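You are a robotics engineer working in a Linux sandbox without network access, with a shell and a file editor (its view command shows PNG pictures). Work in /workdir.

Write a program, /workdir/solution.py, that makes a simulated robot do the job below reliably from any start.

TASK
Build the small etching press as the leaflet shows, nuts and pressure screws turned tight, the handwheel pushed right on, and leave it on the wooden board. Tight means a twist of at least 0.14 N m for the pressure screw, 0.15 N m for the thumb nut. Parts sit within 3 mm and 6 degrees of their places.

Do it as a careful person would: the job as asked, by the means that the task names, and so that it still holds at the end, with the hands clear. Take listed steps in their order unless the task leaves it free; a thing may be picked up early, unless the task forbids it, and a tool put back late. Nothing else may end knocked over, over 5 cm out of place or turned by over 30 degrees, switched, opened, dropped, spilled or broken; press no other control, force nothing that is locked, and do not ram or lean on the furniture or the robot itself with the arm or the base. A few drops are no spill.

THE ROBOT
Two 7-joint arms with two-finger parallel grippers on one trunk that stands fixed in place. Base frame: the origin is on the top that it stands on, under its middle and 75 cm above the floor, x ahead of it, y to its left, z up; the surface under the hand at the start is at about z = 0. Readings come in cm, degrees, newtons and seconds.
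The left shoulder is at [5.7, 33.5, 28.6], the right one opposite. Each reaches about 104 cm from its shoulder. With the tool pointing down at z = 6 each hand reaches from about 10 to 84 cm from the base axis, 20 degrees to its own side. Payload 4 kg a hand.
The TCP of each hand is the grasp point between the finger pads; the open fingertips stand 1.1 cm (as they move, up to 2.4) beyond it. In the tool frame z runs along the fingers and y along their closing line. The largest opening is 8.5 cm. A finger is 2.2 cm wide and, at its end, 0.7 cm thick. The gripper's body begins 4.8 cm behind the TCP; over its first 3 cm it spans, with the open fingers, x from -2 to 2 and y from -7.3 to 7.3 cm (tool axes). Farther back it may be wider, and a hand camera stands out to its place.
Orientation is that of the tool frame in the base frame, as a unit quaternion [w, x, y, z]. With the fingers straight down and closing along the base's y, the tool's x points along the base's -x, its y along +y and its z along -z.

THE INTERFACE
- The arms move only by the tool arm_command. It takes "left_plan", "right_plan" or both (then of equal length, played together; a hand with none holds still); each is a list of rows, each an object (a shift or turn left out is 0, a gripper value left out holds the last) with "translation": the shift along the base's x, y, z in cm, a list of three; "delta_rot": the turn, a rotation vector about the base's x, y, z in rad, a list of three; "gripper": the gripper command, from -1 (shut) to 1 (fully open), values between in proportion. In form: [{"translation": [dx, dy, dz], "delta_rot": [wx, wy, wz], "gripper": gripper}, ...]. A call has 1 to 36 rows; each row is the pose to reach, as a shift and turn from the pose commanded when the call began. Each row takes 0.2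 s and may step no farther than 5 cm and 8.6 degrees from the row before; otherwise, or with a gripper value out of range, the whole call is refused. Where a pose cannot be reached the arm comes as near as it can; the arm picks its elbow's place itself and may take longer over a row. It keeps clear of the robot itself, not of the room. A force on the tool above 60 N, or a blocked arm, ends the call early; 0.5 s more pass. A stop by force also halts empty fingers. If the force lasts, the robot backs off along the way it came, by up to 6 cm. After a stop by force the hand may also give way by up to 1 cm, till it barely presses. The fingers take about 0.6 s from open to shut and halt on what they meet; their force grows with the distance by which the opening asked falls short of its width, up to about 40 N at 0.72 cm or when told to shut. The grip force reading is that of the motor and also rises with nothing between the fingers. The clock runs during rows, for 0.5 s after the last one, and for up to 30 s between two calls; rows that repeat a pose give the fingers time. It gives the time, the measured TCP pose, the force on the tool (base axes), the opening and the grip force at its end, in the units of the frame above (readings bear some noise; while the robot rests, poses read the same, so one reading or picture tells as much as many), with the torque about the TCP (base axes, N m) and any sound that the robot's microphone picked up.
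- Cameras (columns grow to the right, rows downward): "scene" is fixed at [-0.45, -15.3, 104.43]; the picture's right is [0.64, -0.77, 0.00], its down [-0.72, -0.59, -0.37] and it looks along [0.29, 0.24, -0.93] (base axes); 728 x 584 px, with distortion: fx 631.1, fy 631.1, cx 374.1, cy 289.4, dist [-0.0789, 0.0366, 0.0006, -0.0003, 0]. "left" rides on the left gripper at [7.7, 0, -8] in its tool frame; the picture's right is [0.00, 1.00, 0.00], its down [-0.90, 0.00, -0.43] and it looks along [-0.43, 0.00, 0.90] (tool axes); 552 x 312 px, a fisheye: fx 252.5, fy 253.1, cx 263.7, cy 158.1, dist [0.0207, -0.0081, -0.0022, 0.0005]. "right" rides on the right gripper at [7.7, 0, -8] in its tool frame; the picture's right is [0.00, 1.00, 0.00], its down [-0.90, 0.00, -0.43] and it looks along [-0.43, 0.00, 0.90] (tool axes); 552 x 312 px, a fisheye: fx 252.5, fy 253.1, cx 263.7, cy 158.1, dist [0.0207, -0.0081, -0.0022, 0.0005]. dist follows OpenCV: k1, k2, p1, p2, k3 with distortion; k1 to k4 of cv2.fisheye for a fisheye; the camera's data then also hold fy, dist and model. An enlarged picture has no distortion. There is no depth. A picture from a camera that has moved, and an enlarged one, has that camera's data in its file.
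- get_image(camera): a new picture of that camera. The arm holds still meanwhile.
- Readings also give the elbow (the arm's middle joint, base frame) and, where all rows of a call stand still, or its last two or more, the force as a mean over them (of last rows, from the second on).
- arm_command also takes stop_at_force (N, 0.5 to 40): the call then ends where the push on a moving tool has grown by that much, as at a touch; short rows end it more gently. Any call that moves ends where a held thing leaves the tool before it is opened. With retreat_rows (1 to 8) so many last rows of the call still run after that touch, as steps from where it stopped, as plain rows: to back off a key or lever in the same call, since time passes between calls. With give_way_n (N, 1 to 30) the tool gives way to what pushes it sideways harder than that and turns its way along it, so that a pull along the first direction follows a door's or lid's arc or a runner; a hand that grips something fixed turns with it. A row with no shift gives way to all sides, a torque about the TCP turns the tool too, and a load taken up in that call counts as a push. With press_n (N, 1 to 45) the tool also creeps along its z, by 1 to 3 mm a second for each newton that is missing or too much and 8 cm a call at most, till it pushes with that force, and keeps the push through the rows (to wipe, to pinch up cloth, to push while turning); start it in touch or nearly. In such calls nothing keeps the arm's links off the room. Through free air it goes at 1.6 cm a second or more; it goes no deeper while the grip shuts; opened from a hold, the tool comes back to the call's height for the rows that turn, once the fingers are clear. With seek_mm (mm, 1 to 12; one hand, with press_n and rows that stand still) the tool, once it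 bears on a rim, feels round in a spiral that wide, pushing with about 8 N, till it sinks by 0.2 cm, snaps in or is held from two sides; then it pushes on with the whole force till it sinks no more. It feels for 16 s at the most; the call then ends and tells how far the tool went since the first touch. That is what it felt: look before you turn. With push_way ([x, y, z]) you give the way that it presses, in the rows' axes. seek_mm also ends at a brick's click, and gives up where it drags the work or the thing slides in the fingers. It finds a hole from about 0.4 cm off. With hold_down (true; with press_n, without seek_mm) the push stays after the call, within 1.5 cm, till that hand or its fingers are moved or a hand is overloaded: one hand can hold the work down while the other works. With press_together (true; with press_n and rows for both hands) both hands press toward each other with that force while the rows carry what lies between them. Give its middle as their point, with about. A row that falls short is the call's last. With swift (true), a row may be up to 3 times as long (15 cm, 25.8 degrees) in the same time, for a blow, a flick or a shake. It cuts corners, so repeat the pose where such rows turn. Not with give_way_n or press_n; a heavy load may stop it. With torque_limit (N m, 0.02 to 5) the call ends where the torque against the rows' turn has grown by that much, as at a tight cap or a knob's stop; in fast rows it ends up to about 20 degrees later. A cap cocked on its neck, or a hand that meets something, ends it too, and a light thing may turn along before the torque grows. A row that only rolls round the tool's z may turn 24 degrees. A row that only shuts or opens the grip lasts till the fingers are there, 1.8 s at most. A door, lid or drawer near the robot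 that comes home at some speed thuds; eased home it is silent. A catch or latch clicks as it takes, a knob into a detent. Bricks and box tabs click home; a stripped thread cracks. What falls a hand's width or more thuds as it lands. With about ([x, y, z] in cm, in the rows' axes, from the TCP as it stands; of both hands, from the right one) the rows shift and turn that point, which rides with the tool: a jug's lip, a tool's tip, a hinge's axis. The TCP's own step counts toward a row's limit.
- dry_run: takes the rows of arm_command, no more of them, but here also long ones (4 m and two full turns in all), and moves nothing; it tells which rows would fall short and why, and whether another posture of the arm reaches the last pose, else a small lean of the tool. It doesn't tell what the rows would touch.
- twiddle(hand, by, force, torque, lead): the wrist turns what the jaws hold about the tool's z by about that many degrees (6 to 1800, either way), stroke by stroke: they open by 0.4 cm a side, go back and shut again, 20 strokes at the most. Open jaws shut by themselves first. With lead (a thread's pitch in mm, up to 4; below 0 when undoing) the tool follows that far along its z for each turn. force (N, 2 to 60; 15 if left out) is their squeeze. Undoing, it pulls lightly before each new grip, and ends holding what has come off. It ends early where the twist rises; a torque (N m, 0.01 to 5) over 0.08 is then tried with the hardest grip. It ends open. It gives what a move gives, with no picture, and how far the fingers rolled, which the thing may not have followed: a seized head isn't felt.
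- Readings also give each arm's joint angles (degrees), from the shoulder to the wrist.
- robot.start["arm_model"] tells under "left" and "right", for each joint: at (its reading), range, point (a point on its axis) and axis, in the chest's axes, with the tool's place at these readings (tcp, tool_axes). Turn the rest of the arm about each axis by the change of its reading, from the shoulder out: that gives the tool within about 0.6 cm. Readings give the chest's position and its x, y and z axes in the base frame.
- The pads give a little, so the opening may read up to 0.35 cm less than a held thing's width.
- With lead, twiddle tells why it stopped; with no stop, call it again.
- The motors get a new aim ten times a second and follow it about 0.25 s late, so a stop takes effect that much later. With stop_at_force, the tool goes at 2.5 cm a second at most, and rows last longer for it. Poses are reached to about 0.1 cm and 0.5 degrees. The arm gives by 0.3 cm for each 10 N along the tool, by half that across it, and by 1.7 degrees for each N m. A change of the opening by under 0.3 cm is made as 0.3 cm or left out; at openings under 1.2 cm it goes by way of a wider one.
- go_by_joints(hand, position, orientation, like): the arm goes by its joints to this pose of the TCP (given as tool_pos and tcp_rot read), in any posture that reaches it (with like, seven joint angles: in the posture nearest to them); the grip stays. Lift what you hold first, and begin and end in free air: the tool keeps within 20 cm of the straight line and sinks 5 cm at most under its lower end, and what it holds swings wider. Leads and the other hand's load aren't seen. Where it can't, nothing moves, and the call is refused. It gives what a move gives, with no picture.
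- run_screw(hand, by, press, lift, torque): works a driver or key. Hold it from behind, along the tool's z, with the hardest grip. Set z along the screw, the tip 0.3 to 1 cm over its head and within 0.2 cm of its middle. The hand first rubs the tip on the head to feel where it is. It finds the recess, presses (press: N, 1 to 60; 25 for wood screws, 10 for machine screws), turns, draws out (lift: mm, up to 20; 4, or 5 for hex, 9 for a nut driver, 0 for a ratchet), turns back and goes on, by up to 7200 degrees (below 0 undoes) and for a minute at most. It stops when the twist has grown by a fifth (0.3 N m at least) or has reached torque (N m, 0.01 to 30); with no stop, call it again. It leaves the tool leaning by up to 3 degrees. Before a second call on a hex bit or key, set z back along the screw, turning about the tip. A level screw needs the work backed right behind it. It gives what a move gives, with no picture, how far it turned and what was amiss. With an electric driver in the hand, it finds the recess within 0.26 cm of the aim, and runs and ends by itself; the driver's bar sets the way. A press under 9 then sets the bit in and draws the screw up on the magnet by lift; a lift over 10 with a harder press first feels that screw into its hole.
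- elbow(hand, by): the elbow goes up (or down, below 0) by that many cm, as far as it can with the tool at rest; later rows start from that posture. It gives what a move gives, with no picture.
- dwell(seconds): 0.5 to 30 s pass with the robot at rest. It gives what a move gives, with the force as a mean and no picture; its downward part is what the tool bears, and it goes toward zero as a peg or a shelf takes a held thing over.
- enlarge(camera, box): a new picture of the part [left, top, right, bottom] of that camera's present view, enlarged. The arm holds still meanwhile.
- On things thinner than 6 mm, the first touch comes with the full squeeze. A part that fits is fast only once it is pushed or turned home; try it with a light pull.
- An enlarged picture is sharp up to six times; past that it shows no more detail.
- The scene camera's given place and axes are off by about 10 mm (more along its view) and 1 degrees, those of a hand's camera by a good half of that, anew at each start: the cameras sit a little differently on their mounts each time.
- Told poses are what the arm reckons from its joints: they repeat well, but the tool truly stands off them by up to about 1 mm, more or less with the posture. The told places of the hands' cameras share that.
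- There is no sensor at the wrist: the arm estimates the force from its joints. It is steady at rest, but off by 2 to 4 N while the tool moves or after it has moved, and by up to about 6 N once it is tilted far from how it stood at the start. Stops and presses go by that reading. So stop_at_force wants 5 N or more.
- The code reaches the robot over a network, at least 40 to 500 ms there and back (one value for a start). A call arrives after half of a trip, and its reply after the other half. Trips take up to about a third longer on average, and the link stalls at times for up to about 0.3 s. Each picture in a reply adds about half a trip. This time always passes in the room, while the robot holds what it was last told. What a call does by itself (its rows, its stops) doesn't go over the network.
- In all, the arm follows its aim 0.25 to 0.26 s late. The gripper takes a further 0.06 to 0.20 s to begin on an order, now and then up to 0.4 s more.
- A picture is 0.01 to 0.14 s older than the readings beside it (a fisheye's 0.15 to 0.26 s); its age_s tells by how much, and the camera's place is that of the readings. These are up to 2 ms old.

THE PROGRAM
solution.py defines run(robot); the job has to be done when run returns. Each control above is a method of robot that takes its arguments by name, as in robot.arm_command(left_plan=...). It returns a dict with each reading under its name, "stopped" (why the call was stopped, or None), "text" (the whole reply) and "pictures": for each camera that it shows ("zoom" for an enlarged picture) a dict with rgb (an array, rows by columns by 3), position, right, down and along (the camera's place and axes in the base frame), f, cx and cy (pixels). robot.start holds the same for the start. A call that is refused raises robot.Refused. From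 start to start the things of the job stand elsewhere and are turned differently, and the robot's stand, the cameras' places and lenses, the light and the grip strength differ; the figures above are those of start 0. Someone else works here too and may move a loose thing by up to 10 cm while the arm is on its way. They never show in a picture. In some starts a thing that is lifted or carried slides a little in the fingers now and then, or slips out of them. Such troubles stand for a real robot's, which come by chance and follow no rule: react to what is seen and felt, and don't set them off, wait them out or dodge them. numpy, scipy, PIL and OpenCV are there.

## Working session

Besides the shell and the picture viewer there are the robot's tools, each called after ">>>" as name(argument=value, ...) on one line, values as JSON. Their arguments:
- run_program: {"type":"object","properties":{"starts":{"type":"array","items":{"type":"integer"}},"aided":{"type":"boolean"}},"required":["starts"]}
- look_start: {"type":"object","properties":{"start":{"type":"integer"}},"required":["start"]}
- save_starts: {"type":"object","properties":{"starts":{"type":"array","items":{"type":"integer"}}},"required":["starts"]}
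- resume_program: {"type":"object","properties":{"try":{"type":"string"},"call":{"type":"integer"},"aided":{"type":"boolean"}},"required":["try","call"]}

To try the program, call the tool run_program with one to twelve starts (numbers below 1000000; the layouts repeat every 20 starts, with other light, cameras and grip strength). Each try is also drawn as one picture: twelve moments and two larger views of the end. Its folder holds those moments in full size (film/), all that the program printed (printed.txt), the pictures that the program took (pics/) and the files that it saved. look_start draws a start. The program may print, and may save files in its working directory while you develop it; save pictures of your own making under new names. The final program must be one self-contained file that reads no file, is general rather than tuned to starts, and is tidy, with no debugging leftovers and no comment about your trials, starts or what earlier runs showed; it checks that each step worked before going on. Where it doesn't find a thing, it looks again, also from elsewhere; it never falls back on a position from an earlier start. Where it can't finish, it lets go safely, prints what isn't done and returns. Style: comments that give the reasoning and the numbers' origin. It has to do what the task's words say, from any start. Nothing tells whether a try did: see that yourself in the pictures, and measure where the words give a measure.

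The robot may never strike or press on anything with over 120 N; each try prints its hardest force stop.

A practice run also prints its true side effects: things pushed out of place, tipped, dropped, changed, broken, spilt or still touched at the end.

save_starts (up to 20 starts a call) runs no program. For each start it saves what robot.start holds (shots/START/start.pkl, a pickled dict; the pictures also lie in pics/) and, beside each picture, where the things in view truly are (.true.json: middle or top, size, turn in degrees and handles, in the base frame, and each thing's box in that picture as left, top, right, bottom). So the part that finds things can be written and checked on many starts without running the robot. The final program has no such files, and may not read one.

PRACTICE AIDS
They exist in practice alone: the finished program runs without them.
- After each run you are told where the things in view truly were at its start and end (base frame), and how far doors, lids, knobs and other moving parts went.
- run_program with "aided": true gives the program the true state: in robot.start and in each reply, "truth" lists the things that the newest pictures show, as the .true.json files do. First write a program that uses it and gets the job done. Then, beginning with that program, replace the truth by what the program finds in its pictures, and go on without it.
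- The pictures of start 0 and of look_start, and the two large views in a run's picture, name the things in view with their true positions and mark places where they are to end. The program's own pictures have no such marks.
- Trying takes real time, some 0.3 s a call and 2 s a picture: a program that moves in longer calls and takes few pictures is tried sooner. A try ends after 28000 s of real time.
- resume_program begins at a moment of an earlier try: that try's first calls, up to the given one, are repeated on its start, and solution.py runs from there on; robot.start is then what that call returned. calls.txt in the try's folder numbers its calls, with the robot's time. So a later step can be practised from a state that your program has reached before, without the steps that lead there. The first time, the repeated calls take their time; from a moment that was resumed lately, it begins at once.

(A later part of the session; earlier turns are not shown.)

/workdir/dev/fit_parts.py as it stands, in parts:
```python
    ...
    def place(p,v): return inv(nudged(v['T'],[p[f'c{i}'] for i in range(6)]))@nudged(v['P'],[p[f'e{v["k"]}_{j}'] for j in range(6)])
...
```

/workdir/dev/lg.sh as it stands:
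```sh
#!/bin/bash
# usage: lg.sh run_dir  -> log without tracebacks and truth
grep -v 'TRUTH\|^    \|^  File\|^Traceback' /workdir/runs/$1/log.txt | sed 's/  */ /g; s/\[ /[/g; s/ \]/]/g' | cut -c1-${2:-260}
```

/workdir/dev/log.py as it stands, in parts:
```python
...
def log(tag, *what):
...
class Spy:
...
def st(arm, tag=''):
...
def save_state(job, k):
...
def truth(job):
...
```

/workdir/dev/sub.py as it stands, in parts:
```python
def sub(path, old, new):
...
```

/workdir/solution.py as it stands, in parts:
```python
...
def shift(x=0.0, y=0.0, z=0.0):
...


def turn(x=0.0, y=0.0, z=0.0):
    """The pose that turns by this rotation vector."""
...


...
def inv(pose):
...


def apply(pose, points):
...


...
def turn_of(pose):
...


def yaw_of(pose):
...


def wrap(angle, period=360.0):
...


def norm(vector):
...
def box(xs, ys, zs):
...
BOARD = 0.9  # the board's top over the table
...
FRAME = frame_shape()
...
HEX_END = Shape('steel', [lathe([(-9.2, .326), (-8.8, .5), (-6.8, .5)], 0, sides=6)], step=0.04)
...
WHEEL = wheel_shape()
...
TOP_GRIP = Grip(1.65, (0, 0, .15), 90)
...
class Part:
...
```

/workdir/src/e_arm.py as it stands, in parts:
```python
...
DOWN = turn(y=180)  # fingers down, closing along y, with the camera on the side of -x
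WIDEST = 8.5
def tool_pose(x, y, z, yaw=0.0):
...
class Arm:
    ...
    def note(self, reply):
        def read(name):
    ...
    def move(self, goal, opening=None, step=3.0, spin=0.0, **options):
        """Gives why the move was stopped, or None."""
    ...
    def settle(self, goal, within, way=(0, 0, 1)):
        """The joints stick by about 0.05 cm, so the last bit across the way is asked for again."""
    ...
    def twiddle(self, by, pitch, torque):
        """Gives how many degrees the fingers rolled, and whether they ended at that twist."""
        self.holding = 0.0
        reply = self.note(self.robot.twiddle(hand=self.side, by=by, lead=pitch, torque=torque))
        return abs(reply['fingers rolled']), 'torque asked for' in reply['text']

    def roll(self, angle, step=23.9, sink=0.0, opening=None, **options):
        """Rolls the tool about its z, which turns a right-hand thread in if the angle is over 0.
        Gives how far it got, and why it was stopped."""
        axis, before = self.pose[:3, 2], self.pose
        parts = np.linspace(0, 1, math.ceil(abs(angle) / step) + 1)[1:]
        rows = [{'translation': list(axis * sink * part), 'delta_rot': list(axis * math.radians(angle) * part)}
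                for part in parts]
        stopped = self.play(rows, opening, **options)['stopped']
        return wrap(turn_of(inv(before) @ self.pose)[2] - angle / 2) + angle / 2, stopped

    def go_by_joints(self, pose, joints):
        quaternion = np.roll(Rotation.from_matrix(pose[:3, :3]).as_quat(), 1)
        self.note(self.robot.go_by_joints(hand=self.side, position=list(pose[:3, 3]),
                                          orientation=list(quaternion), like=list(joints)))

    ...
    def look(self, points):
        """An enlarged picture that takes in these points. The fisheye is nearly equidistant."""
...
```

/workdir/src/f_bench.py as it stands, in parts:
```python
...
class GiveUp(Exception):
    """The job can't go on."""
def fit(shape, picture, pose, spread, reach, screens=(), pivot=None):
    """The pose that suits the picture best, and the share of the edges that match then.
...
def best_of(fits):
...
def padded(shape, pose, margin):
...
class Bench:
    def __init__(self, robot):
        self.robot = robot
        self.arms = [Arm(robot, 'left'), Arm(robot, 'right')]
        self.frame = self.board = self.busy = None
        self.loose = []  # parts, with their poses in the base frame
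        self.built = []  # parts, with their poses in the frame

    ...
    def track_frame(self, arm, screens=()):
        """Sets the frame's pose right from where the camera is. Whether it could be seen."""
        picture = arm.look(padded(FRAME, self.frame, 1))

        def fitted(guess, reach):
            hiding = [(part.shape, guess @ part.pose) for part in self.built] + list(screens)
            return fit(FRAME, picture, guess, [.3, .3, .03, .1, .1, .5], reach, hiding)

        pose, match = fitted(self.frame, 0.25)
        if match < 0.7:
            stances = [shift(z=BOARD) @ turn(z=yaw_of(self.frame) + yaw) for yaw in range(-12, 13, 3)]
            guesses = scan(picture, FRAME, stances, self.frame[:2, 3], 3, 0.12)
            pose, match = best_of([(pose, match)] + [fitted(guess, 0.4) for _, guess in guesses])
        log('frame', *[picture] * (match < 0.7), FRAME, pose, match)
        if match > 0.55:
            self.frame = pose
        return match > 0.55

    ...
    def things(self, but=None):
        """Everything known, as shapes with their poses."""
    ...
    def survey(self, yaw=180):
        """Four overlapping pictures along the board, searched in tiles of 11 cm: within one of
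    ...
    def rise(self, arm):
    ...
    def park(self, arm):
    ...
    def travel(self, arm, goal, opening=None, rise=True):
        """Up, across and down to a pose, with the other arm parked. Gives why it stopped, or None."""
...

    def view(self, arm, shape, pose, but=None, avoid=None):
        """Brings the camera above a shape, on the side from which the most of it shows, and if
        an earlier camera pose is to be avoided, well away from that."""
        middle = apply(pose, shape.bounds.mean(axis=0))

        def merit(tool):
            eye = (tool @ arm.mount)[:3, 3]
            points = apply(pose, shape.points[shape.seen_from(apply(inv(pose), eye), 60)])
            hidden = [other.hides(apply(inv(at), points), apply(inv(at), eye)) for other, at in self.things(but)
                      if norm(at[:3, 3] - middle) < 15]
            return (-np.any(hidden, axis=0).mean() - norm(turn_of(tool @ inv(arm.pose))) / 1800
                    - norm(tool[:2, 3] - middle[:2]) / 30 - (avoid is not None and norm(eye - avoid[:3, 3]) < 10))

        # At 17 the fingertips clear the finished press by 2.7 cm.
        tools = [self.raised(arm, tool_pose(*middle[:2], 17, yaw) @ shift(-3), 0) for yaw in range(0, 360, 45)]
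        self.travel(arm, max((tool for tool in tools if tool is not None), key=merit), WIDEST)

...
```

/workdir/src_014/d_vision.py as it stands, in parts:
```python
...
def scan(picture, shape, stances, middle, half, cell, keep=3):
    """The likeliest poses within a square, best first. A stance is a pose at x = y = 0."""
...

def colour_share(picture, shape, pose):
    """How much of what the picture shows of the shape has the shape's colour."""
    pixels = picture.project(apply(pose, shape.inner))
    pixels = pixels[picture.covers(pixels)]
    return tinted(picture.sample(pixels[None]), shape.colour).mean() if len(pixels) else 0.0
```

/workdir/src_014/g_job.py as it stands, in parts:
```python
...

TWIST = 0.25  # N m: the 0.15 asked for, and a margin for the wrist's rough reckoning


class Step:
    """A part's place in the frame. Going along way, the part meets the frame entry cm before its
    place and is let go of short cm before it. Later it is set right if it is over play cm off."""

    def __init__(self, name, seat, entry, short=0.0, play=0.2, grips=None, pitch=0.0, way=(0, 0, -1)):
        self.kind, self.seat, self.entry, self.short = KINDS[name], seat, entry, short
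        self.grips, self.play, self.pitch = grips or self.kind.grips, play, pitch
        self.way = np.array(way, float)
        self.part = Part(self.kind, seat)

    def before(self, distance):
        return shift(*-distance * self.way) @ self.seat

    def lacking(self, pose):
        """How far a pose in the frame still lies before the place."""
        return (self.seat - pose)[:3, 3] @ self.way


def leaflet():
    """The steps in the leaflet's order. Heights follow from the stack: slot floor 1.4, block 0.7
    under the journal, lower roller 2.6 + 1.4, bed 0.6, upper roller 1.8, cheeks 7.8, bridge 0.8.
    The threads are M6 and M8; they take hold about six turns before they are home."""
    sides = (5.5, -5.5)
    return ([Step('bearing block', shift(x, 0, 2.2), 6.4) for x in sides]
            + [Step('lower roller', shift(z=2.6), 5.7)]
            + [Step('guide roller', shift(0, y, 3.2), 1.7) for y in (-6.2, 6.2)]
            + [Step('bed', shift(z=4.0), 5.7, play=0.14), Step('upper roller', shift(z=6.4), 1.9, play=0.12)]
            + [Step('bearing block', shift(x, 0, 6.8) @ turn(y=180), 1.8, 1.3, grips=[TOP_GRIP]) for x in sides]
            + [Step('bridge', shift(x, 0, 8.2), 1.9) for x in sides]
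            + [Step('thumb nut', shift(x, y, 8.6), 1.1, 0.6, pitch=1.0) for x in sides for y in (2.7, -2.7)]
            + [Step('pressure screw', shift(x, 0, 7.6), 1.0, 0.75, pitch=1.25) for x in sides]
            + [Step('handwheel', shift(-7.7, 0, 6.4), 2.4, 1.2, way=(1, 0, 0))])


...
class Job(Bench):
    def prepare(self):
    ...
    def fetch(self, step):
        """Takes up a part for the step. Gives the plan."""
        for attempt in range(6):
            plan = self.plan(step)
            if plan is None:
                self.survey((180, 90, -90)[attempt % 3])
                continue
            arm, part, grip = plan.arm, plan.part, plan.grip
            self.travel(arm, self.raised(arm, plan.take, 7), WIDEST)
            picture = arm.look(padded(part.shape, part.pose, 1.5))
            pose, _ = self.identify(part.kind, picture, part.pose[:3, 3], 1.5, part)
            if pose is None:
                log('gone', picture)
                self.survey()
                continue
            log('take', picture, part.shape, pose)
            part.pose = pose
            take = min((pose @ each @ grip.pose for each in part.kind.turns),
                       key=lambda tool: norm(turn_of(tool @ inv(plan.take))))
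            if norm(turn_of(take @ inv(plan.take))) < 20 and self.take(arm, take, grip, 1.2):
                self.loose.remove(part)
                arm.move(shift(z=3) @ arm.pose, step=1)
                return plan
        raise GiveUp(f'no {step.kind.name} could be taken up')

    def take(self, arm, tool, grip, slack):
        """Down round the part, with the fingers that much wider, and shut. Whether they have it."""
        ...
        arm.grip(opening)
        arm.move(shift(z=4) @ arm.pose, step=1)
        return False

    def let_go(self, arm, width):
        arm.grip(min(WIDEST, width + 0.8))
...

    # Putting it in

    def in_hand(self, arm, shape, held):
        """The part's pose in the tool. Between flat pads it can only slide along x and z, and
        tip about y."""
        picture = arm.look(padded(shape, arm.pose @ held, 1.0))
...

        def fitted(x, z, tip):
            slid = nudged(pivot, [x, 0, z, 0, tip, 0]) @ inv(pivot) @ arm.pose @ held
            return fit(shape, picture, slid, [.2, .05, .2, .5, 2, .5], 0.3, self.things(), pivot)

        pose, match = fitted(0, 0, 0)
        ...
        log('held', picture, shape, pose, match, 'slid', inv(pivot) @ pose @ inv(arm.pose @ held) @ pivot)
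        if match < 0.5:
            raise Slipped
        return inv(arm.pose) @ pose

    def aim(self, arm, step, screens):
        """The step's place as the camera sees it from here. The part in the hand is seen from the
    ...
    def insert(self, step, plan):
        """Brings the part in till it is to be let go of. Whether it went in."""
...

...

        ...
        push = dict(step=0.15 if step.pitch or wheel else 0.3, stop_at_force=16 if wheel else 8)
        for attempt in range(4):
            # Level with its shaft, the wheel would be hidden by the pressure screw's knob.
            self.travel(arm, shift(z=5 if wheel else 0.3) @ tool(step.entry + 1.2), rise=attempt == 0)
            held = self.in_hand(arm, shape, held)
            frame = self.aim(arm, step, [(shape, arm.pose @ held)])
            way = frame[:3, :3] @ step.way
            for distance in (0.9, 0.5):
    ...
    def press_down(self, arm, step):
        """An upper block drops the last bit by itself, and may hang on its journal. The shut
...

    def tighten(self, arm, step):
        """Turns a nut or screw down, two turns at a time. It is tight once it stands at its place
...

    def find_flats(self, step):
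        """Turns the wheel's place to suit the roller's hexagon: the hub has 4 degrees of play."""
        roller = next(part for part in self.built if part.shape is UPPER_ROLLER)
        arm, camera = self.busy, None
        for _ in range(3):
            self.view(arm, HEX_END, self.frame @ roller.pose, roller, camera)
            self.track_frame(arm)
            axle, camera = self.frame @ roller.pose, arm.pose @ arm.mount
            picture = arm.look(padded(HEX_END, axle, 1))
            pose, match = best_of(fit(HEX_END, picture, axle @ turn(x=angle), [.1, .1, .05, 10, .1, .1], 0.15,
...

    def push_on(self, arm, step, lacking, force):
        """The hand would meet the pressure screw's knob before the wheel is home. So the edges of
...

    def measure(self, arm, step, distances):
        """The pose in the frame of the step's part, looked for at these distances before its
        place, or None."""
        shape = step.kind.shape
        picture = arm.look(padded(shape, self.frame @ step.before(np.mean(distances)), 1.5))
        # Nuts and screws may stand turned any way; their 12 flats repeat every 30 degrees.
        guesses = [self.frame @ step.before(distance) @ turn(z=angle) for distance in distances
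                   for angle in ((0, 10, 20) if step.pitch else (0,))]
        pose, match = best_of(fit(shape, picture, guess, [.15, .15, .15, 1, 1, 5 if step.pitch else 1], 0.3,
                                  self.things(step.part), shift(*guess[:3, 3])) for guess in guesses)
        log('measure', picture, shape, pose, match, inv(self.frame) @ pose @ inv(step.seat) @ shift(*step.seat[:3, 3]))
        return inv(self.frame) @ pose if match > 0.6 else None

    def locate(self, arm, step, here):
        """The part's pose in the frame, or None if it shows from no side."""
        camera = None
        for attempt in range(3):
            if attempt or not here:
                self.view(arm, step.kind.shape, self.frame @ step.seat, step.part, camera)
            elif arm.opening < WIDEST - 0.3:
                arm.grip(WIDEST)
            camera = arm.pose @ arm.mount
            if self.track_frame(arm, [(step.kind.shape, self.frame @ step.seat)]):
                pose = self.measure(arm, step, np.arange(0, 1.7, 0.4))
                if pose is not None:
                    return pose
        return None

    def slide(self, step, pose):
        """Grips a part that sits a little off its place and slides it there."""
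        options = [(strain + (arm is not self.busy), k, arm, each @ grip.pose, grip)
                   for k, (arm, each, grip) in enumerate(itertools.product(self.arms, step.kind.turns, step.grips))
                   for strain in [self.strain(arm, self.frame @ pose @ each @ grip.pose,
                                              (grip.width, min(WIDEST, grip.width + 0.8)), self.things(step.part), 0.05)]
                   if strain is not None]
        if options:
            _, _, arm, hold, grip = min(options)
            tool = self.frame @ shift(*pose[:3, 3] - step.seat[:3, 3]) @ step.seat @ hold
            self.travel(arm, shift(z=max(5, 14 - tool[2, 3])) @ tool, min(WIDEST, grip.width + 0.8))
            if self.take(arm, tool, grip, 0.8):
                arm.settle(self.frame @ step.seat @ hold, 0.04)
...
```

```bash
cd /workdir && for n in 25 27 26; do echo == $n; dev/lg.sh 014_start$n 330 | grep 'twiddle\|] turned\|] measure\|plan thumb\|plan pres' | sed -n '/plan thumb/,$p' | sed 's/.*measure.*\] \([01]\.[0-9]*\) \(\[.*\]\) ->.*/   m \1 \2/; s/right \[.*F/F/; s/left \[.*F/F/; s/the fingers rolled/rolled/' | cut -c1-230 | awk -v n=$n '{ if (n==25 || NR<30) print }' | head -75; done
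```

```text
== 25
[382|626s] plan thumb nut 0.914 right [42.538 -5.208 3.683] [0.01 -0.02 -105.13] 0.600
 <404 twiddle> fingers rolled: 720.0 | strokes: 5
   m 0.971 [5.535 2.68 9.054] [-0.01 0.04 29.19]
[405|703s] turned 720.0 False 0.45 -139.4 F [0.9 1.5 -1.7] M [-0.12, 0.16, 0.02] w 3.120 0.100
 <407 twiddle> fingers rolled: 720.0 | strokes: 5
   m 1.000 [5.521 2.673 8.847] [-0.1 0.15 -0.33]
[408|762s] turned 720.0 False 0.25 -140.3 F [-0.3 -0.8 0.3] M [0.07, -0.13, 0.14] w 3.120 0.000
 <410 twiddle> fingers rolled: 720.0 | strokes: 5
   m 0.974 [5.506 2.651 8.666] [0.01 0.23 28.57]
[411|820s] turned 720.0 False 0.07 -141.1 F [-0.6 0.7 -0.9] M [-0.09, -0.06, 0.1] w 3.120 0.100
 <413 twiddle> fingers rolled: 2.0 | strokes: 2 | stopped: the twist at the wrist rose to the torque asked for
   m 1.000 [5.523 2.701 8.664] [0.05 -0.01 -10.45]
[414|833s] turned 2.0 True 0.06 -150.5 F [0.8 0.4 -0.4] M [-0.06, 0.07, 0.18] w 3.120 0.000
[416|836s] plan thumb nut 0.980 right [39.924 -20.571 3.68] [0.01 -0. -74.89] 0.600
 <437 twiddle> fingers rolled: 720.0 | strokes: 5
   m 0.974 [5.495 -2.732 9.069] [0.1 -0.16 0.97]
[438|915s] turned 720.0 False 0.47 -109.2 F [-0.1 -0.3 -0.6] M [0.03, -0.05, 0.04] w 3.120 0.100
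 <440 twiddle> fingers rolled: 720.0 | strokes: 5
   m 0.962 [5.502 -2.747 8.852] [-0. -0.09 1.45]
[441|973s] turned 720.0 False 0.25 -110.9 F [-0.7 0.6 -1.1] M [-0.04, -0.11, 0.16] w 3.120 0.100
 <444 twiddle> fingers rolled: 720.0 | strokes: 5
   m 0.995 [5.493 -2.756 8.654] [-0.06 -0.03 0.89]
[445|1033s] turned 720.0 False 0.05 -109.7 F [-0.1 1.8 -2.] M [-0.18, -0.07, 0.05] w 3.120 0.100
 <447 twiddle> fingers rolled: 2.0 | strokes: 2 | stopped: the twist at the wrist rose to the torque asked for
   m 0.995 [5.49 -2.739 8.636] [0.09 -0.16 -9.11]
[448|1045s] turned 2.0 True 0.04 -118.2 F [0.9 0.1 0.7] M [0.04, 0.09, 0.14] w 3.120 0.000
[450|1048s] plan thumb nut 1.029 right [36.327 -7.6 3.68] [0.02 -0. -95.63] 0.600
 <471 twiddle> fingers rolled: 720.0 | strokes: 5
   m 0.992 [-5.497 2.685 9.025] [-0.06 0.05 -1.41]
[472|1126s] turned 720.0 False 0.42 -149.5 F [-0.4 1.1 -0.5] M [-0.04, -0.01, 0.07] w 3.120 0.100
 <474 twiddle> fingers rolled: 720.0 | strokes: 5
   m 0.991 [-5.507 2.687 8.831] [-0.04 0.01 27.63]
[475|1184s] turned 720.0 False 0.23 -151.6 F [0.3 0.3 0.2] M [0.08, 0.04, 0.15] w 3.120 0.100
 <477 twiddle> fingers rolled: 720.0 | strokes: 5
   m 0.979 [-5.511 2.684 8.637] [0.03 0.07 -1.34]
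[478|1242s] turned 720.0 False 0.04 -151.5 F [-1.2 0.5 -0.3] M [-0.03, -0.16, 0.07] w 3.120 0.100
 <481 twiddle> fingers rolled: 2.0 | strokes: 2 | stopped: the twist at the wrist rose to the torque asked for
   m 0.982 [-5.453 2.769 8.635] [-0.12 -0.19 -10.07]
[482|1264s] turned 2.0 True 0.04 -9.5 F [-0.6 0.9 -0.4] M [0.03, -0.07, 0.04] w 3.120 0.100
[484|1268s] plan thumb nut 1.164 right [39.911 -26.171 3.679] [-0.04 0.05 -66.04] 0.600
 <504 twiddle> fingers rolled: 720.0 | strokes: 5
   m 0.953 [-5.454 -2.739 9.05] [0.04 -0.16 1.51]
[505|1342s] turned 720.0 False 0.45 -120.6 F [0. 1.1 -0.9] M [-0.09, 0.01, 0.06] w 3.120 0.000
 <507 twiddle> fingers rolled: 720.0 | strokes: 5
   m 0.991 [-5.434 -2.744 8.86] [0.08 -0.08 1.71]
[508|1401s] turned 720.0 False 0.26 -122.5 F [0.1 0.4 -0.6] M [0.09, -0.03, 0.17] w 3.120 0.000
 <510 twiddle> fingers rolled: 720.0 | strokes: 5
   m 0.980 [-5.434 -2.759 8.651] [0.01 -0.04 1.09]
[511|1459s] turned 720.0 False 0.05 -120.8 F [-0.8 -0.8 -0.6] M [0.17, -0.06, 0.21] w 3.120 0.000
 <513 twiddle> fingers rolled: 2.0 | strokes: 2 | stopped: the twist at the wrist rose to the torque asked for
   m 0.978 [-5.444 -2.751 8.633] [0.11 -0.02 21.23]
[514|1472s] turned 2.0 True 0.03 -129.4 F [1.1 0.4 -0.6] M [-0.02, 0.12, -0.03] w 3.120 0.000
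[516|1475s] plan pressure screw 1.401 right [31.721 -22.88 6.778] [-0.03 0.01 -107.45] 0.750
 <538 twiddle> fingers rolled: 720.0 | strokes: 5
   m 0.941 [5.371 -0.071 8.195] [0.2 -0.17 28.59]
[539|1554s] turned 720.0 False 0.60 -135.8 F [-0.8 -0.7 -1.8] M [0.21, -0.13, 0.06] w 4.280 0.000
 <541 twiddle> fingers rolled: 720.0 | strokes: 5
   m 0.959 [5.359 -0.092 7.958] [0.23 -0.05 -0.5]
[542|1614s] turned 720.0 False 0.36 -137.3 F [-1.5 -0.1 -0.1] M [0.1, -0.18, 0.06] w 4.280 0.000
 <544 twiddle> fingers rolled: 720.0 | strokes: 5
   m 0.954 [5.368 -0.083 7.717] [0.21 -0.13 0.04]
[545|1675s] turned 720.0 False 0.12 -138.2 F [-1.1 -0.3 -0.7] M [0.12, -0.12, 0.12] w 4.280 0.100
 <547 twiddle> fingers rolled: 31.0 | strokes: 2 | stopped: the twist at the wrist rose to the torque asked for
   m 0.924 [5.393 -0.094 7.707] [0.09 -0.03 19.36]
[548|1690s] turned 31.0 True 0.11 -123.1 F [0.1 1.2 0.5] M [-0.13, -0.07, 0.09] w 4.280 0.100
 <550 twiddle> fingers rolled: 2.0 | strokes: 2 | stopped: the twist at the wrist rose to the torque asked for
   m 0.945 [5.381 -0.093 7.713] [0.16 -0.03 19.01]
[551|1703s] turned 2.0 True 0.11 -128.5 F [0.2 0.4 1.2] M [0.01, -0.01, 0.17] w 4.320 0.000
[553|1706s] plan pressure screw 1.326 right [31.724 -28.888 6.776] [0.01 0.02 165.9] 0.750
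 <576 twiddle> fingers rolled: 720.0 | strokes: 6
   m 0.995 [-5.556 0.035 8.206] [0.04 0.11 -0.27]
[577|1795s] turned 720.0 False 0.61 -74.0 F [-0.2 0.9 0.6] M [-0.13, -0.09, 0.17] w 4.360 0.100
 <579 twiddle> fingers rolled: 720.0 | strokes: 6
   m 0.990 [-5.548 0.029 7.958] [0.05 0.08 28.97]
[580|1856s] turned 720.0 False 0.36 -74.8 F [-0.6 -0.3 -1.8] M [0.12, -0.1, 0.08] w 4.280 0.000
== 27
[361|748s] plan thumb nut 0.886 left [40.056 -15.637 3.681] [-0.03 0. 74.84] 0.600
 <383 twiddle> fingers rolled: 720.0 | strokes: 6
   m 0.953 [5.486 2.683 9.076] [-0. 0.02 -0.7]
[384|844s] turned 720.0 False 0.48 55.4 F [-0.3 0.5 -1.2] M [-0.02, -0.05, -0.01] w 3.110 0.000
 <386 twiddle> fingers rolled: 720.0 | strokes: 6
   m 0.964 [5.482 2.676 8.874] [0.07 -0.04 -1.31]
[387|904s] turned 720.0 False 0.27 53.4 F [-0.1 0. 1.] M [-0.08, 0.08, 0.09] w 3.110 0.000
 <389 twiddle> fingers rolled: 720.0 | strokes: 6
   m 0.990 [5.476 2.683 8.67] [0.11 -0.02 -1.25]
[390|964s] turned 720.0 False 0.07 53.4 F [0.4 -0.1 0.5] M [-0.03, 0.06, 0.06] w 3.110 0.000
 <392 twiddle> fingers rolled: 2.0 | strokes: 2 | stopped: the twist at the wrist rose to the torque asked for
   m 0.965 [5.469 2.686 8.673] [0.06 0.13 -9.53]
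[393|978s] turned 2.0 True 0.07 63.0 F [0.6 0.6 0.1] M [-0.16, 0.18, 0.02] w 3.150 0.200
[395|982s] plan thumb nut 0.919 left [35.071 -1.561 3.679] [-0.01 -0. 104.44] 0.600
 <417 twiddle> fingers rolled: 720.0 | strokes: 5
   m 0.995 [5.523 -2.682 9.065] [-0.14 -0.14 -0.2]
[418|1065s] turned 720.0 False 0.46 169.4 F [0. 1.6 -0.5] M [-0.21, -0.03, 0.04] w 3.110 0.000
 <420 twiddle> fingers rolled: 720.0 | strokes: 5
   m 0.993 [5.533 -2.643 8.865] [-0.07 -0.15 29.35]
[421|1125s] turned 720.0 False 0.27 167.9 F [0.4 1.4 -1.9] M [-0.25, -0.02, 0.11] w 3.110 0.000
 <423 twiddle> fingers rolled: 720.0 | strokes: 5
   m 0.958 [5.533 -2.655 8.684] [-0.02 -0.13 -0.58]
[424|1184s] turned 720.0 False 0.08 167.8 F [2.6 1. -0.3] M [-0.18, 0.42, 0.04] w 3.110 0.200
 <426 twiddle> fingers rolled: 2.0 | strokes: 2 | stopped: the twist at the wrist rose to the torque asked for
   m 0.969 [5.5 -2.726 8.662] [0.07 0.02 19.64]
[427|1207s] turned 2.0 True 0.06 32.2 F [1.6 1.4 0.2] M [-0.21, 0.22, 0.05] w 3.150 0.000
[429|1212s] plan thumb nut 1.000 left [39.984 -10.064 3.68] [-0.02 -0.01 74.17] 0.600
 <451 twiddle> fingers rolled: 720.0 | strokes: 5
   m 0.990 [-5.51 2.744 9.067] [-0.14 -0.15 -1.]
== 26
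[369|613s] plan thumb nut 0.909 right [40.026 -15.06 3.681] [0.02 -0.03 -105.38] 0.600
 <390 twiddle> fingers rolled: 720.0 | strokes: 5
   m 0.934 [5.484 2.657 9.067] [0.07 0.13 -1.17]
[391|690s] turned 720.0 False 0.47 -141.4 F [0.5 -0.2 0.7] M [-0.04, 0.02, -0.03] w 3.150 0.100
 <395 twiddle> fingers rolled: 720.0 | strokes: 5
   m 0.978 [5.505 2.662 8.843] [0.03 -0.14 28.33]
[396|750s] turned 720.0 False 0.24 -141.4 F [-0.1 -0.6 0.2] M [0.09, 0.02, 0.11] w 3.150 0.000
 <398 twiddle> fingers rolled: 720.0 | strokes: 5
   m 0.959 [5.482 2.653 8.668] [0.05 0.1 -0.21]
[399|808s] turned 720.0 False 0.07 -142.5 F [1. -0.2 -0.5] M [0.09, 0.11, 0.06] w 3.150 0.000
 <401 twiddle> fingers rolled: 520.0 | strokes: 5
   m 0.990 [5.541 2.634 8.685] [0.06 -0.12 19.35]
[402|870s] turned 520.0 False 0.08 -99.1 F [0.3 0.5 0.9] M [0.01, -0.02, 0.0] w 3.110 0.100
 <404 twiddle> fingers rolled: 149.0 | strokes: 5 | stopped: the twist at the wrist rose to the torque asked for
   m 0.982 [5.551 2.629 8.682] [-0.01 -0.05 -11.49]
[405|910s] turned 149.0 True 0.08 -107.0 F [-0.2 -1.6 0.6] M [0.33, -0.06, -0.04] w 3.070 0.000
 <407 twiddle> fingers rolled: 676.0 | strokes: 6
   m 0.962 [5.565 2.639 8.674] [0. 0.01 15.45]
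[408|987s] turned 676.0 False 0.07 -77.3 F [-1. -1.2 0.3] M [0.26, -0.26, -0.01] w 3.150 0.000
 <410 twiddle> fingers rolled: 236.0 | strokes: 5 | stopped: it turns too hard, or the strokes slip, at about 0.24 N m
   m 0.982 [5.53 2.705 8.688] [-0.27 0.03 13.27]
[411|1033s] turned 236.0 False 0.09 18.8 F [-0.1 -0.6 0.5] M [0.09, 0.0, -0.03] w 3.150 0.100
 <413 twiddle> fingers rolled: 647.0 | strokes: 9
   m 0.955 [5.575 2.645 8.664] [0.14 -0. 11.23]
[414|1115s] turned 647.0 False 0.06 -82.6 F [0.5 -1.4 0.4] M [0.31, -0.06, 0.15] w 3.150 0.100
 <416 twiddle> fingers rolled: 651.0 | strokes: 7
   m 0.981 [5.515 2.661 8.641] [-0.04 -0.02 9.25]
[417|1180s] turned 651.0 False 0.04 -175.5 F [-0.5 0.7 0.6] M [0.04, -0.08, -0.02] w 3.110 0.000
 <419 twiddle> fingers rolled: 315.0 | strokes: 8
```

```bash
cd /workdir && for n in 21 22 25 26 27 29; do echo == $n; dev/lg.sh 014_start$n 150 | grep -B6 'gone\|missed\|SLIPPED' | grep 'plan\|take\|gone\|missed\|SLIPPED\|shut\|held' | cut -c1-120; done; ls -la --time-style=full-iso runs/015_start25/{state9.pkl,state11.pkl,state12.pkl,log.txt}; ls runs/014_start25/*survey.jpg
```

```text
== 21
[83|222s] plan bearing block 1.982 right [24.846 15.554 3.591] [-0.07 0.08 -90.22] 0.000
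[87|230s] take [24.741 15.578 1.722] [-0.28 -0.01 -0.08] -> v021_take
[91|237s] missed right [24.74 15.6 3.63] [0. -0.64 -90.16] F [0.2 0.1 2.] M [-0.02, -0.08, 0.3] w 0.000 23.900
[93|241s] plan bearing block 1.938 right [24.741 15.587 3.615] [-0.21 -0.23 -90.08] 0.000
[97|247s] gone -> v022_gone
== 22
[55|129s] plan bearing block 1.973 right [24.827 15.605 3.59] [-0.04 0.03 -90.18] 0.000
[58|165s] take [24.805 15.485 1.733] [-0.42 0.03 0.09] -> v018_take
[62|171s] missed right [24.73 15.46 3.62] [-0.51 -0.25 -90.32] F [0.3 -1. -0.1] M [0.03, 0.02, 0.08] w 0.000 25.600
[64|174s] plan bearing block 1.926 right [24.806 15.499 3.626] [-0.36 -0.31 -89.91] 0.000
[68|179s] gone -> v019_gone
[685|2692s] shut left [26.81 -7.48 7.92] [-0.34 -0.23 -0.92] F [-0.1 0.8 5.6] M [-0.16, -0.15, 0.06] w 1.190 31.600
[702|2717s] missed left [26.9 9.64 7.91] [-0.18 -0.54 179.08] F [-1. 1.3 3.] M [-0.27, -0.21, -0.06] w 1.970 0.000
[782|2852s] plan handwheel 8.286 left [14.86 0.718 5.558] [-1.46 -30.4 172.39] 1.200
[788|2869s] gone -> v132_gone
== 25
== 26
[446|1436s] plan thumb nut 0.925 right [39.969 -20.619 3.68] [0.02 -0. -105.2] 0.600
[450|1447s] take [39.999 -20.61 0.922] [-0.07 -0.03 -0.05] -> v071_take
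[454|1453s] missed right [40. -20.61 3.66] [0.4 -0.4 -105.11] F [-1.4 0.8 1.4] M [-0.11, -0.22, 0.12] w 0.000 19.800
[456|1457s] plan thumb nut 0.867 right [39.997 -20.607 3.703] [-0.02 -0.09 -105.05] 0.600
[460|1463s] gone -> v072_gone
== 27
[464|1443s] plan thumb nut 0.927 left [40.046 -21.235 3.679] [0.05 0.04 105.] 0.600
[469|1453s] take [39.978 -21.237 0.943] [0.06 0.02 -0.01] -> v070_take
[473|1461s] shut left [39.96 -21.29 3.69] [0.13 0.13 104.79] F [-0.8 1. 0.3] M [-0.17, 0.07, 0.16] w 2.030 37.400
 <474 arm_command> stopped in row 4 (left hand): the held thing left the tool; the commanded pose is now the measured on
[474|1463s] SLIPPED left [39.94 -21.24 6.68] [0.13 0.13 104.79] F [0.4 1. -1.6] M [-0.16, 0.18, -0.01] w 0.000 28.700
== 29
[56|145s] plan bearing block 1.969 right [24.876 30.561 3.591] [-0.04 0.04 -89.98] 0.000
[60|183s] take [24.845 30.593 1.74] [-0.18 -0.04 0.04] -> v018_take
[64|191s] shut right [24.88 30.58 3.58] [-0.25 0.25 -89.59] F [-0.1 -0.3 1.1] M [0.11, -0.05, 0.12] w 1.640 30.000
 <66 arm_command> heard: thud | stopped in row 6 (right hand): the held thing left the tool; the commanded pose is now t
[66|194s] SLIPPED right [24.87 30.56 20.97] [0.13 0.38 -89.59] F [-1.5 0.3 1.7] M [-0.03, -0.32, -0.03] w 0.000 23.900
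[83|236s] plan bearing block 1.972 right [24.98 30.573 3.591] [-0.05 0.02 -89.87] 0.000
[87|276s] take [24.94 30.572 1.738] [-0.23 -0.1 0.31] -> v024_take
[91|283s] shut right [24.94 30.59 3.57] [0.13 -0.25 -89.35] F [-1.4 -0.5 0.9] M [0.04, -0.41, 0.04] w 1.640 29.300
 <92 arm_command> stopped in row 5 (right hand): the held thing left the tool; the commanded pose is now the measured on
[92|284s] SLIPPED right [24.93 30.58 6.62] [0.13 -0.25 -89.35] F [-1.4 -0.8 -2.2] M [0.16, -0.29, -0.04] w 0.000 24.300
-rw-r--r-- 1 agent agent 35377 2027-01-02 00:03:04.869468620 +0000 runs/015_start25/log.txt
-rw-r--r-- 1 agent agent  3886 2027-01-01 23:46:29.786372123 +0000 runs/015_start25/state11.pkl
-rw-r--r-- 1 agent agent  3887 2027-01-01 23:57:28.028711619 +0000 runs/015_start25/state12.pkl
-rw-r--r-- 1 agent agent  3885 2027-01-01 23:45:29.467559241 +0000 runs/015_start25/state9.pkl
runs/014_start25/v014_survey.jpg
runs/014_start25/v015_survey.jpg
runs/014_start25/v016_survey.jpg
runs/014_start25/v017_survey.jpg
```

```bash
cd /workdir && cat > /tmp/e4.py <<'EOF'
exec(open('/workdir/dev/sub.py').read())
s=open('/workdir/src/e_arm.py').read()
a=s.index('    def roll(self'); b=s.index('    def go_by_joints(')
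open('/workdir/src/e_arm.py','w').write(s[:a]+s[b:])
sub('e_arm.py','''        """Gives how many degrees the fingers rolled, and whether they ended at that twist."""
        self.holding = 0.0
        reply = self.note(self.robot.twiddle(hand=self.side, by=by, lead=pitch, torque=torque))''',
'''        """Gives how many degrees the fingers rolled, and whether they ended at that twist.
        They squeeze all they can: a light grip slips before the twist is felt to rise."""
        self.holding = 0.0
        reply = self.note(self.robot.twiddle(hand=self.side, by=by, force=60, torque=torque, lead=pitch))''')
sub('g_job.py','''TWIST = 0.25  # N m: the 0.15 asked for, and a margin for the wrist's rough reckoning''',
 '''TWIST = 0.3  # N m: twice what is asked for, since the arm reckons a twist only to about 0.1''')
sub('g_job.py',"shift(x, y, 8.6), 1.1, 0.6","shift(x, y, 8.64), 1.06, 0.6")
sub('g_job.py',"shift(x, 0, 7.6), 1.0, 0.75","shift(x, 0, 7.7), 0.9, 0.75")
s=open('/workdir/src/g_job.py').read()
a=s.index('    def tighten(self'); b=s.index('    def find_flats(')
s=s[:a]+'''    def tighten(self, arm, step, lacking):
        """Turns a nut or screw down, two turns at a time. It is tight once it stands at its place
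        and the hardest grip, or the twist allowed, turns it no further. Whether it got there."""
        facing = math.inf
        for _ in range(14):
            # The flats repeat every 30 degrees, so it takes an odd number of 15 to see it follow.
            by = 15 + 30 * round(np.clip(lacking / step.pitch * 3600 - 60, 60, 690) / 30)
            rolled, tight = arm.twiddle(by, step.pitch, TWIST)
            lacking = max(0, lacking - rolled / 3600 * step.pitch)
            pose, match = self.measure(arm, step, (lacking, lacking + 0.25))
            if match < 0.6:
                return False
            lacking, before, facing = max(0, step.lacking(pose)), facing, yaw_of(pose)
            st(arm, f'turned {by} {rolled} {tight} {lacking:.2f} {wrap(before - facing, 30):.1f}')
            if lacking < 0.12 and abs(wrap(before - facing, 30)) < 5 and (tight or abs(wrap(rolled, 30)) > 10):
                return True
            # The strokes leave the hand a little askew.
            middle = apply(self.frame, (*pose[:2, 3], step.seat[2, 3] + lacking + step.grips[0].pose[2, 3]))
            arm.settle(tool_pose(*middle, yaw_of(arm.pose @ inv(DOWN))), 0.06)
        return False

'''+s[b:]
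a=s.index('    def measure(self')
s=s[:a]+'''    def measure(self, arm, step, distances):
        """The pose in the frame of the step's part, looked for at these distances before its
        place, and the share of its edges that match."""
        shape = step.kind.shape
        picture = arm.look(np.vstack([padded(shape, self.frame @ step.before(distance), 1.2) for distance in distances]))
        # Nuts and screws may stand turned any way; their 12 flats repeat every 30 degrees.
        guesses = [self.frame @ step.before(distance) @ turn(z=angle) for distance in distances
                   for angle in ((0, 10, 20) if step.pitch else (0,))]
        pose, match = best_of(fit(shape, picture, guess, step.spread, 0.3, self.things(step.part),
                                  shift(*guess[:3, 3]) @ turn(z=yaw_of(self.frame))) for guess in guesses)
        log('measure', picture, shape, pose, match, inv(self.frame) @ pose @ inv(step.seat) @ shift(*step.seat[:3, 3]))
        return inv(self.frame) @ pose, match

    def locate(self, step, here):
        """The part's pose in the frame, or None. Where little of it shows, two views have to agree."""
        arm, cameras, doubtful = self.busy, [], []
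        for attempt in range(4):
            if attempt or not here:
                self.view(arm, step.kind.shape, self.frame @ step.seat, step.part, cameras)
            elif arm.opening < WIDEST - 0.3:
                arm.grip(WIDEST)
            cameras.append(arm.pose @ arm.mount)
            if self.track_frame(arm, [(step.kind.shape, self.frame @ step.seat)]):
                pose, match = self.measure(arm, step, np.arange(0, step.entry + 0.2, 0.4))
                if match > 0.65 or match > 0.5 and any(norm((pose - other)[:3, 3]) < 0.15 for other in doubtful):
                    return pose
                doubtful += [pose] * (match > 0.5)
        return None

    def reach_for(self, step, pose):
        """Grips a part that sits in the frame. Gives the grip and its pose on the part, or None."""
        options = [(strain + (arm is not self.busy), k, arm, each @ grip.pose, grip)
                   for k, (arm, each, grip) in enumerate(itertools.product(self.arms, step.kind.turns, step.grips))
                   for strain in [self.strain(arm, self.frame @ pose @ each @ grip.pose,
                                              (grip.width, min(WIDEST, grip.width + 0.8)), self.things(step.part), 0.05)]
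                   if strain is not None]
        if not options:
            return None
        _, _, arm, hold, grip = min(options)
        tool = self.frame @ pose @ hold
        self.travel(arm, shift(z=max(5, 14 - tool[2, 3])) @ tool, min(WIDEST, grip.width + 0.8))
        return (grip, hold) if self.take(arm, tool, grip, 0.8) else None

    def set_right(self, step, pose, attempt):
        """Brings a part that is in the frame, but not quite at its place, the rest of the way."""
        lacking = step.lacking(pose)
        if step.kind.shape is WHEEL:
            self.push_on(self.busy, step, lacking, 17 + 7 * attempt)
        elif step.grips[0] is TOP_GRIP:
            self.press_down(self.busy, step)
        else:
            # What is seen of a small tilt is mostly error, so the hand comes square to the frame.
            square = turn(z=yaw_of(pose)) if step.pitch else shift(*-step.seat[:3, 3]) @ step.seat
            gripped = self.reach_for(step, shift(*pose[:3, 3]) @ square)
            if gripped and step.pitch:
                step.tight = self.tighten(self.busy, step, max(0, lacking))
            elif gripped:
                self.busy.move(self.frame @ step.seat @ gripped[1], step=0.3, stop_at_force=12)
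            if gripped:
                self.let_go(self.busy, gripped[0].width)

    def check(self, step, here=True):
        """Sees that the part sits at its place, and sets it right if it is a little off. Gives how
        far off it is in the end, or None if it isn't in the frame."""
        for attempt in range(5):
            pose = self.locate(step, here)
            if pose is None:
                return None
            lacking = step.lacking(pose)
            aside = norm(np.cross((pose - step.seat)[:3, 3], step.way))
            if aside < step.play and lacking < 0.2 and step.tight or attempt == 4:
                return math.hypot(aside, lacking) if step.tight else math.inf
            self.set_right(step, pose, attempt)
            here = step.kind.shape is not WHEEL

    def bring(self, step):
        """Fetches the step's part and puts it in. Whether it was let go of in the frame."""
        plan = self.fetch(step)
        arm = plan.arm
        if not self.insert(step, plan):
            self.put_back()
            return False
        self.carried = None
        if step.pitch:
            step.tight = self.tighten(arm, step, step.short)
        self.let_go(arm, plan.grip.width)
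        if plan.grip is TOP_GRIP:
            self.press_down(arm, step)
        return True

    def do(self, step):
        if step.kind.shape is WHEEL:
            self.find_flats(step)
        for _ in range(6):
            try:
                if not self.bring(step):
                    continue
                off = self.check(step, here=step.kind.shape is not WHEEL)
            except Slipped:
                st(self.busy, 'SLIPPED'); log('slip', self.busy.look(box((-15, 15), (-15, 15), (0, 0)) + self.busy.pose[:3, 3] * (1, 1, 0)))
                self.carried = None
                self.busy.grip(WIDEST)
                # Lost over the frame, it may have fallen into its place.
                over_frame = norm((self.busy.pose - self.frame)[:2, 3]) < 10
                off = self.check(step, here=False) if over_frame else None
            if off is not None:
                if off > PLAY:
                    raise GiveUp(f'a {step.kind.name} does not go home')
                self.built.append(step.part)
                return
            log('NOT DONE')
            self.survey()
        raise GiveUp(f'a {step.kind.name} could not be put in')
'''
open('/workdir/src/g_job.py','w').write(s)
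sub('g_job.py','''

class Step:''','''PLAY = 0.3  # cm: how far a part may sit off its place


class Step:''')
sub('g_job.py','''        self.part = Part(self.kind, seat)
''','''        self.part, self.tight = Part(self.kind, seat), not pitch
        self.spread = [.15, .15, .15, 1, 1, 5 if pitch else 1]
''')
sub('g_job.py','''                self.loose.remove(part)
''','''                self.loose.remove(part)
                self.carried, plan.take = plan, take
''')
sub('g_job.py','''    # Putting it in

''','''    def put_back(self):
        """Sets the part in the hand down where it came from."""
        plan, self.carried = self.carried, None
        self.travel(plan.arm, shift(z=3) @ plan.take)
        plan.arm.move(plan.take, step=0.5, stop_at_force=8)
        self.let_go(plan.arm, plan.grip.width + 0.4)
        self.loose.append(plan.part)

    # Putting it in

''')
sub('g_job.py','''        """The part's pose in the tool. Between flat pads it can only slide along x and z, and
        tip about y."""''','''        """The part's pose in the tool, or None. Between flat pads it can only slide along x and z
        and tip about y; the wheel may also roll."""''')
sub('g_job.py','''            return fit(shape, picture, slid, [.2, .05, .2, .5, 2, .5], 0.3, self.things(), pivot)
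''','''            return best_of(fit(shape, picture, slid @ turn(x=roll), [.2, .05, .2, 5 if shape is WHEEL else .5, 2, .5],
                               0.3, self.things(), pivot) for roll in ((0, -8, 8) if shape is WHEEL else (0,)))
''')
sub('g_job.py','''        if match < 0.5:
            raise Slipped
        return inv(arm.pose) @ pose
''','''        return inv(arm.pose) @ pose if match > 0.5 else None
''')
sub('g_job.py','''            held = self.in_hand(arm, shape, held)
            frame = self.aim(arm, step, [(shape, arm.pose @ held)])
''','''            held, before = self.in_hand(arm, shape, held), frame
            if held is None or norm(turn_of(held @ plan.grip.pose)) > 20:
                return False
            frame = self.aim(arm, step, [(shape, arm.pose @ held)])
            moved = norm((frame - before)[:3, 3]) > 1
            if moved:
                continue
''')
sub('g_job.py','''        for attempt in range(4):
            # Level with its shaft''','''        moved = True
        for _ in range(4):
            # Level with its shaft''')
sub('g_job.py',"rise=attempt == 0)","rise=moved)")
sub('g_job.py','''        arm, camera = self.busy, None
        for _ in range(3):
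            self.view(arm, HEX_END, self.frame @ roller.pose, roller, camera)
            self.track_frame(arm)
            axle, camera = self.frame @ roller.pose, arm.pose @ arm.mount
''','''        arm, cameras = self.busy, []
        for _ in range(4):
            self.view(arm, HEX_END, self.frame @ roller.pose, roller, cameras)
            self.track_frame(arm)
            axle = self.frame @ roller.pose
            cameras.append(arm.pose @ arm.mount)
''')
sub('f_bench.py','''    def view(self, arm, shape, pose, but=None, avoid=None):
        """Brings the camera above a shape, on the side from which the most of it shows, and if
        an earlier camera pose is to be avoided, well away from that."""''','''    def view(self, arm, shape, pose, but=None, earlier=()):
        """Brings the camera above a shape, on the side from which the most of it shows, and well
        away from the earlier camera poses."""''')
sub('f_bench.py','''(avoid is not None and norm(eye - avoid[:3, 3]) < 10))''','''sum(norm(eye - pose[:3, 3]) < 10 for pose in earlier))''')
sub('f_bench.py','''        self.frame = self.board = self.busy = None''','''        self.frame = self.board = self.busy = self.carried = None''')
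sub('f_bench.py','''        if match < 0.7:
            stances = [shift(z=BOARD) @ turn(z=yaw_of(self.frame) + yaw) for yaw in range(-12, 13, 3)]
            guesses = scan(picture, FRAME, stances, self.frame[:2, 3], 3, 0.12)
            pose, match = best_of([(pose, match)] + [fitted(guess, 0.4) for _, guess in guesses])
''','''        for half, turned in ((3, 12), (12, 60)):
            if match > (0.7 if half < 5 else 0.55):
                break
            if half > 5:
                # It isn't where it was: someone may have moved it.
                picture = arm.look(padded(FRAME, self.frame, half))
            stances = [shift(z=BOARD) @ turn(z=yaw_of(self.frame) + yaw) for yaw in range(-turned, turned + 1, 3)]
            guesses = scan(picture, FRAME, stances, self.frame[:2, 3], half, 0.14)
            pose, match = best_of([(pose, match)] + [fitted(guess, 0.4) for _, guess in guesses])
''')
s=open('/workdir/src/d_vision.py').read()
open('/workdir/src/d_vision.py','w').write(s[:s.index('def colour_share')])
EOF
python3 /tmp/e4.py && cat > dev/x_7.py <<'EOF'
_tighten = Job.tighten
def tighten(self, arm, step, lacking):
    ok = _tighten(self, arm, step, lacking)
    if len(self.built) in (11, 15):
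        for tq in (0.3, 0.38, 0.46, 0.54):
            rolled, tight = arm.twiddle(45, step.pitch, tq)
            pose, match = self.measure(arm, step, (0,))
            log('RAMP', tq, rolled, tight, wrap(yaw_of(pose), 30))
    return ok
Job.tighten = tighten
def run(robot):
    job = Job(Spy(robot)); steps = leaflet()
    try:
        job.prepare()
        for k, step in enumerate(steps):
            save_state(job, k); job.do(step)
            if k in (8, 17): log('bed', job.check(steps[5], here=False))
        save_state(job, 18)
        job.park(job.busy)
        print('done')
    except Exception as e:
        import traceback; note(traceback.format_exc()); print('FAILED', len(job.built), repr(e))
        truth(job)
EOF
dev/build.sh dev/log.py dev/x_7.py; python3 -m pyflakes solution.py 2>/dev/null | head; sed -n '/    def insert/,/    def press_down/p' src/g_job.py
```

```text
1506 solution.py
    def insert(self, step, plan):
        """Brings the part in till it is to be let go of. Whether it went in."""
        arm, shape, held = plan.arm, step.kind.shape, inv(plan.grip.pose)
        frame, wheel = self.frame, shape is WHEEL

        def tool(distance):
            return frame @ step.before(distance) @ plan.put_turn @ inv(held)

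        def lacking():
            return step.lacking(inv(frame) @ arm.pose @ held)

        # The wheel's hub grips its shaft with about 9 N; all else goes in freely.
        push = dict(step=0.15 if step.pitch or wheel else 0.3, stop_at_force=16 if wheel else 8)
        moved = True
        for _ in range(4):
            # Level with its shaft, the wheel would be hidden by the pressure screw's knob.
            self.travel(arm, shift(z=5 if wheel else 0.3) @ tool(step.entry + 1.2), rise=moved)
            held, before = self.in_hand(arm, shape, held), frame
            if held is None or norm(turn_of(held @ plan.grip.pose)) > 20:
                return False
            frame = self.aim(arm, step, [(shape, arm.pose @ held)])
            moved = norm((frame - before)[:3, 3]) > 1
            if moved:
                continue
            way = frame[:3, :3] @ step.way
            for distance in (0.9, 0.5):
                arm.move(tool(step.entry + distance))
            arm.settle(tool(step.entry + 0.2), 0.025, way)
            log('off', (arm.pose - tool(step.entry + 0.2))[:3, 3], turn_of(arm.pose @ inv(tool(0))))
            end = plan.short - (0.4 if step.pitch or wheel else 0)
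            arm.move(tool(end), **push)
            st(arm, f'in {lacking():.2f}')
            # In by half its way, or by 0.35 cm, a part is past the rim that it could have met.
            if lacking() > step.entry - min(0.35, (step.entry - plan.short) / 2) - 0.5 * wheel:
                arm.play([{}] * 3, press_n=8, seek_mm=2, push_way=list(way))
                arm.move(shift(*way * (lacking() - end)) @ arm.pose, **push)
                st(arm, f'sought {lacking():.2f}')
            if lacking() < plan.short + (0.18 if step.pitch else 0.35):
                return True
            arm.move(tool(step.entry + 1.2), step=1)
        return False

    def press_down(self, arm, step):
```

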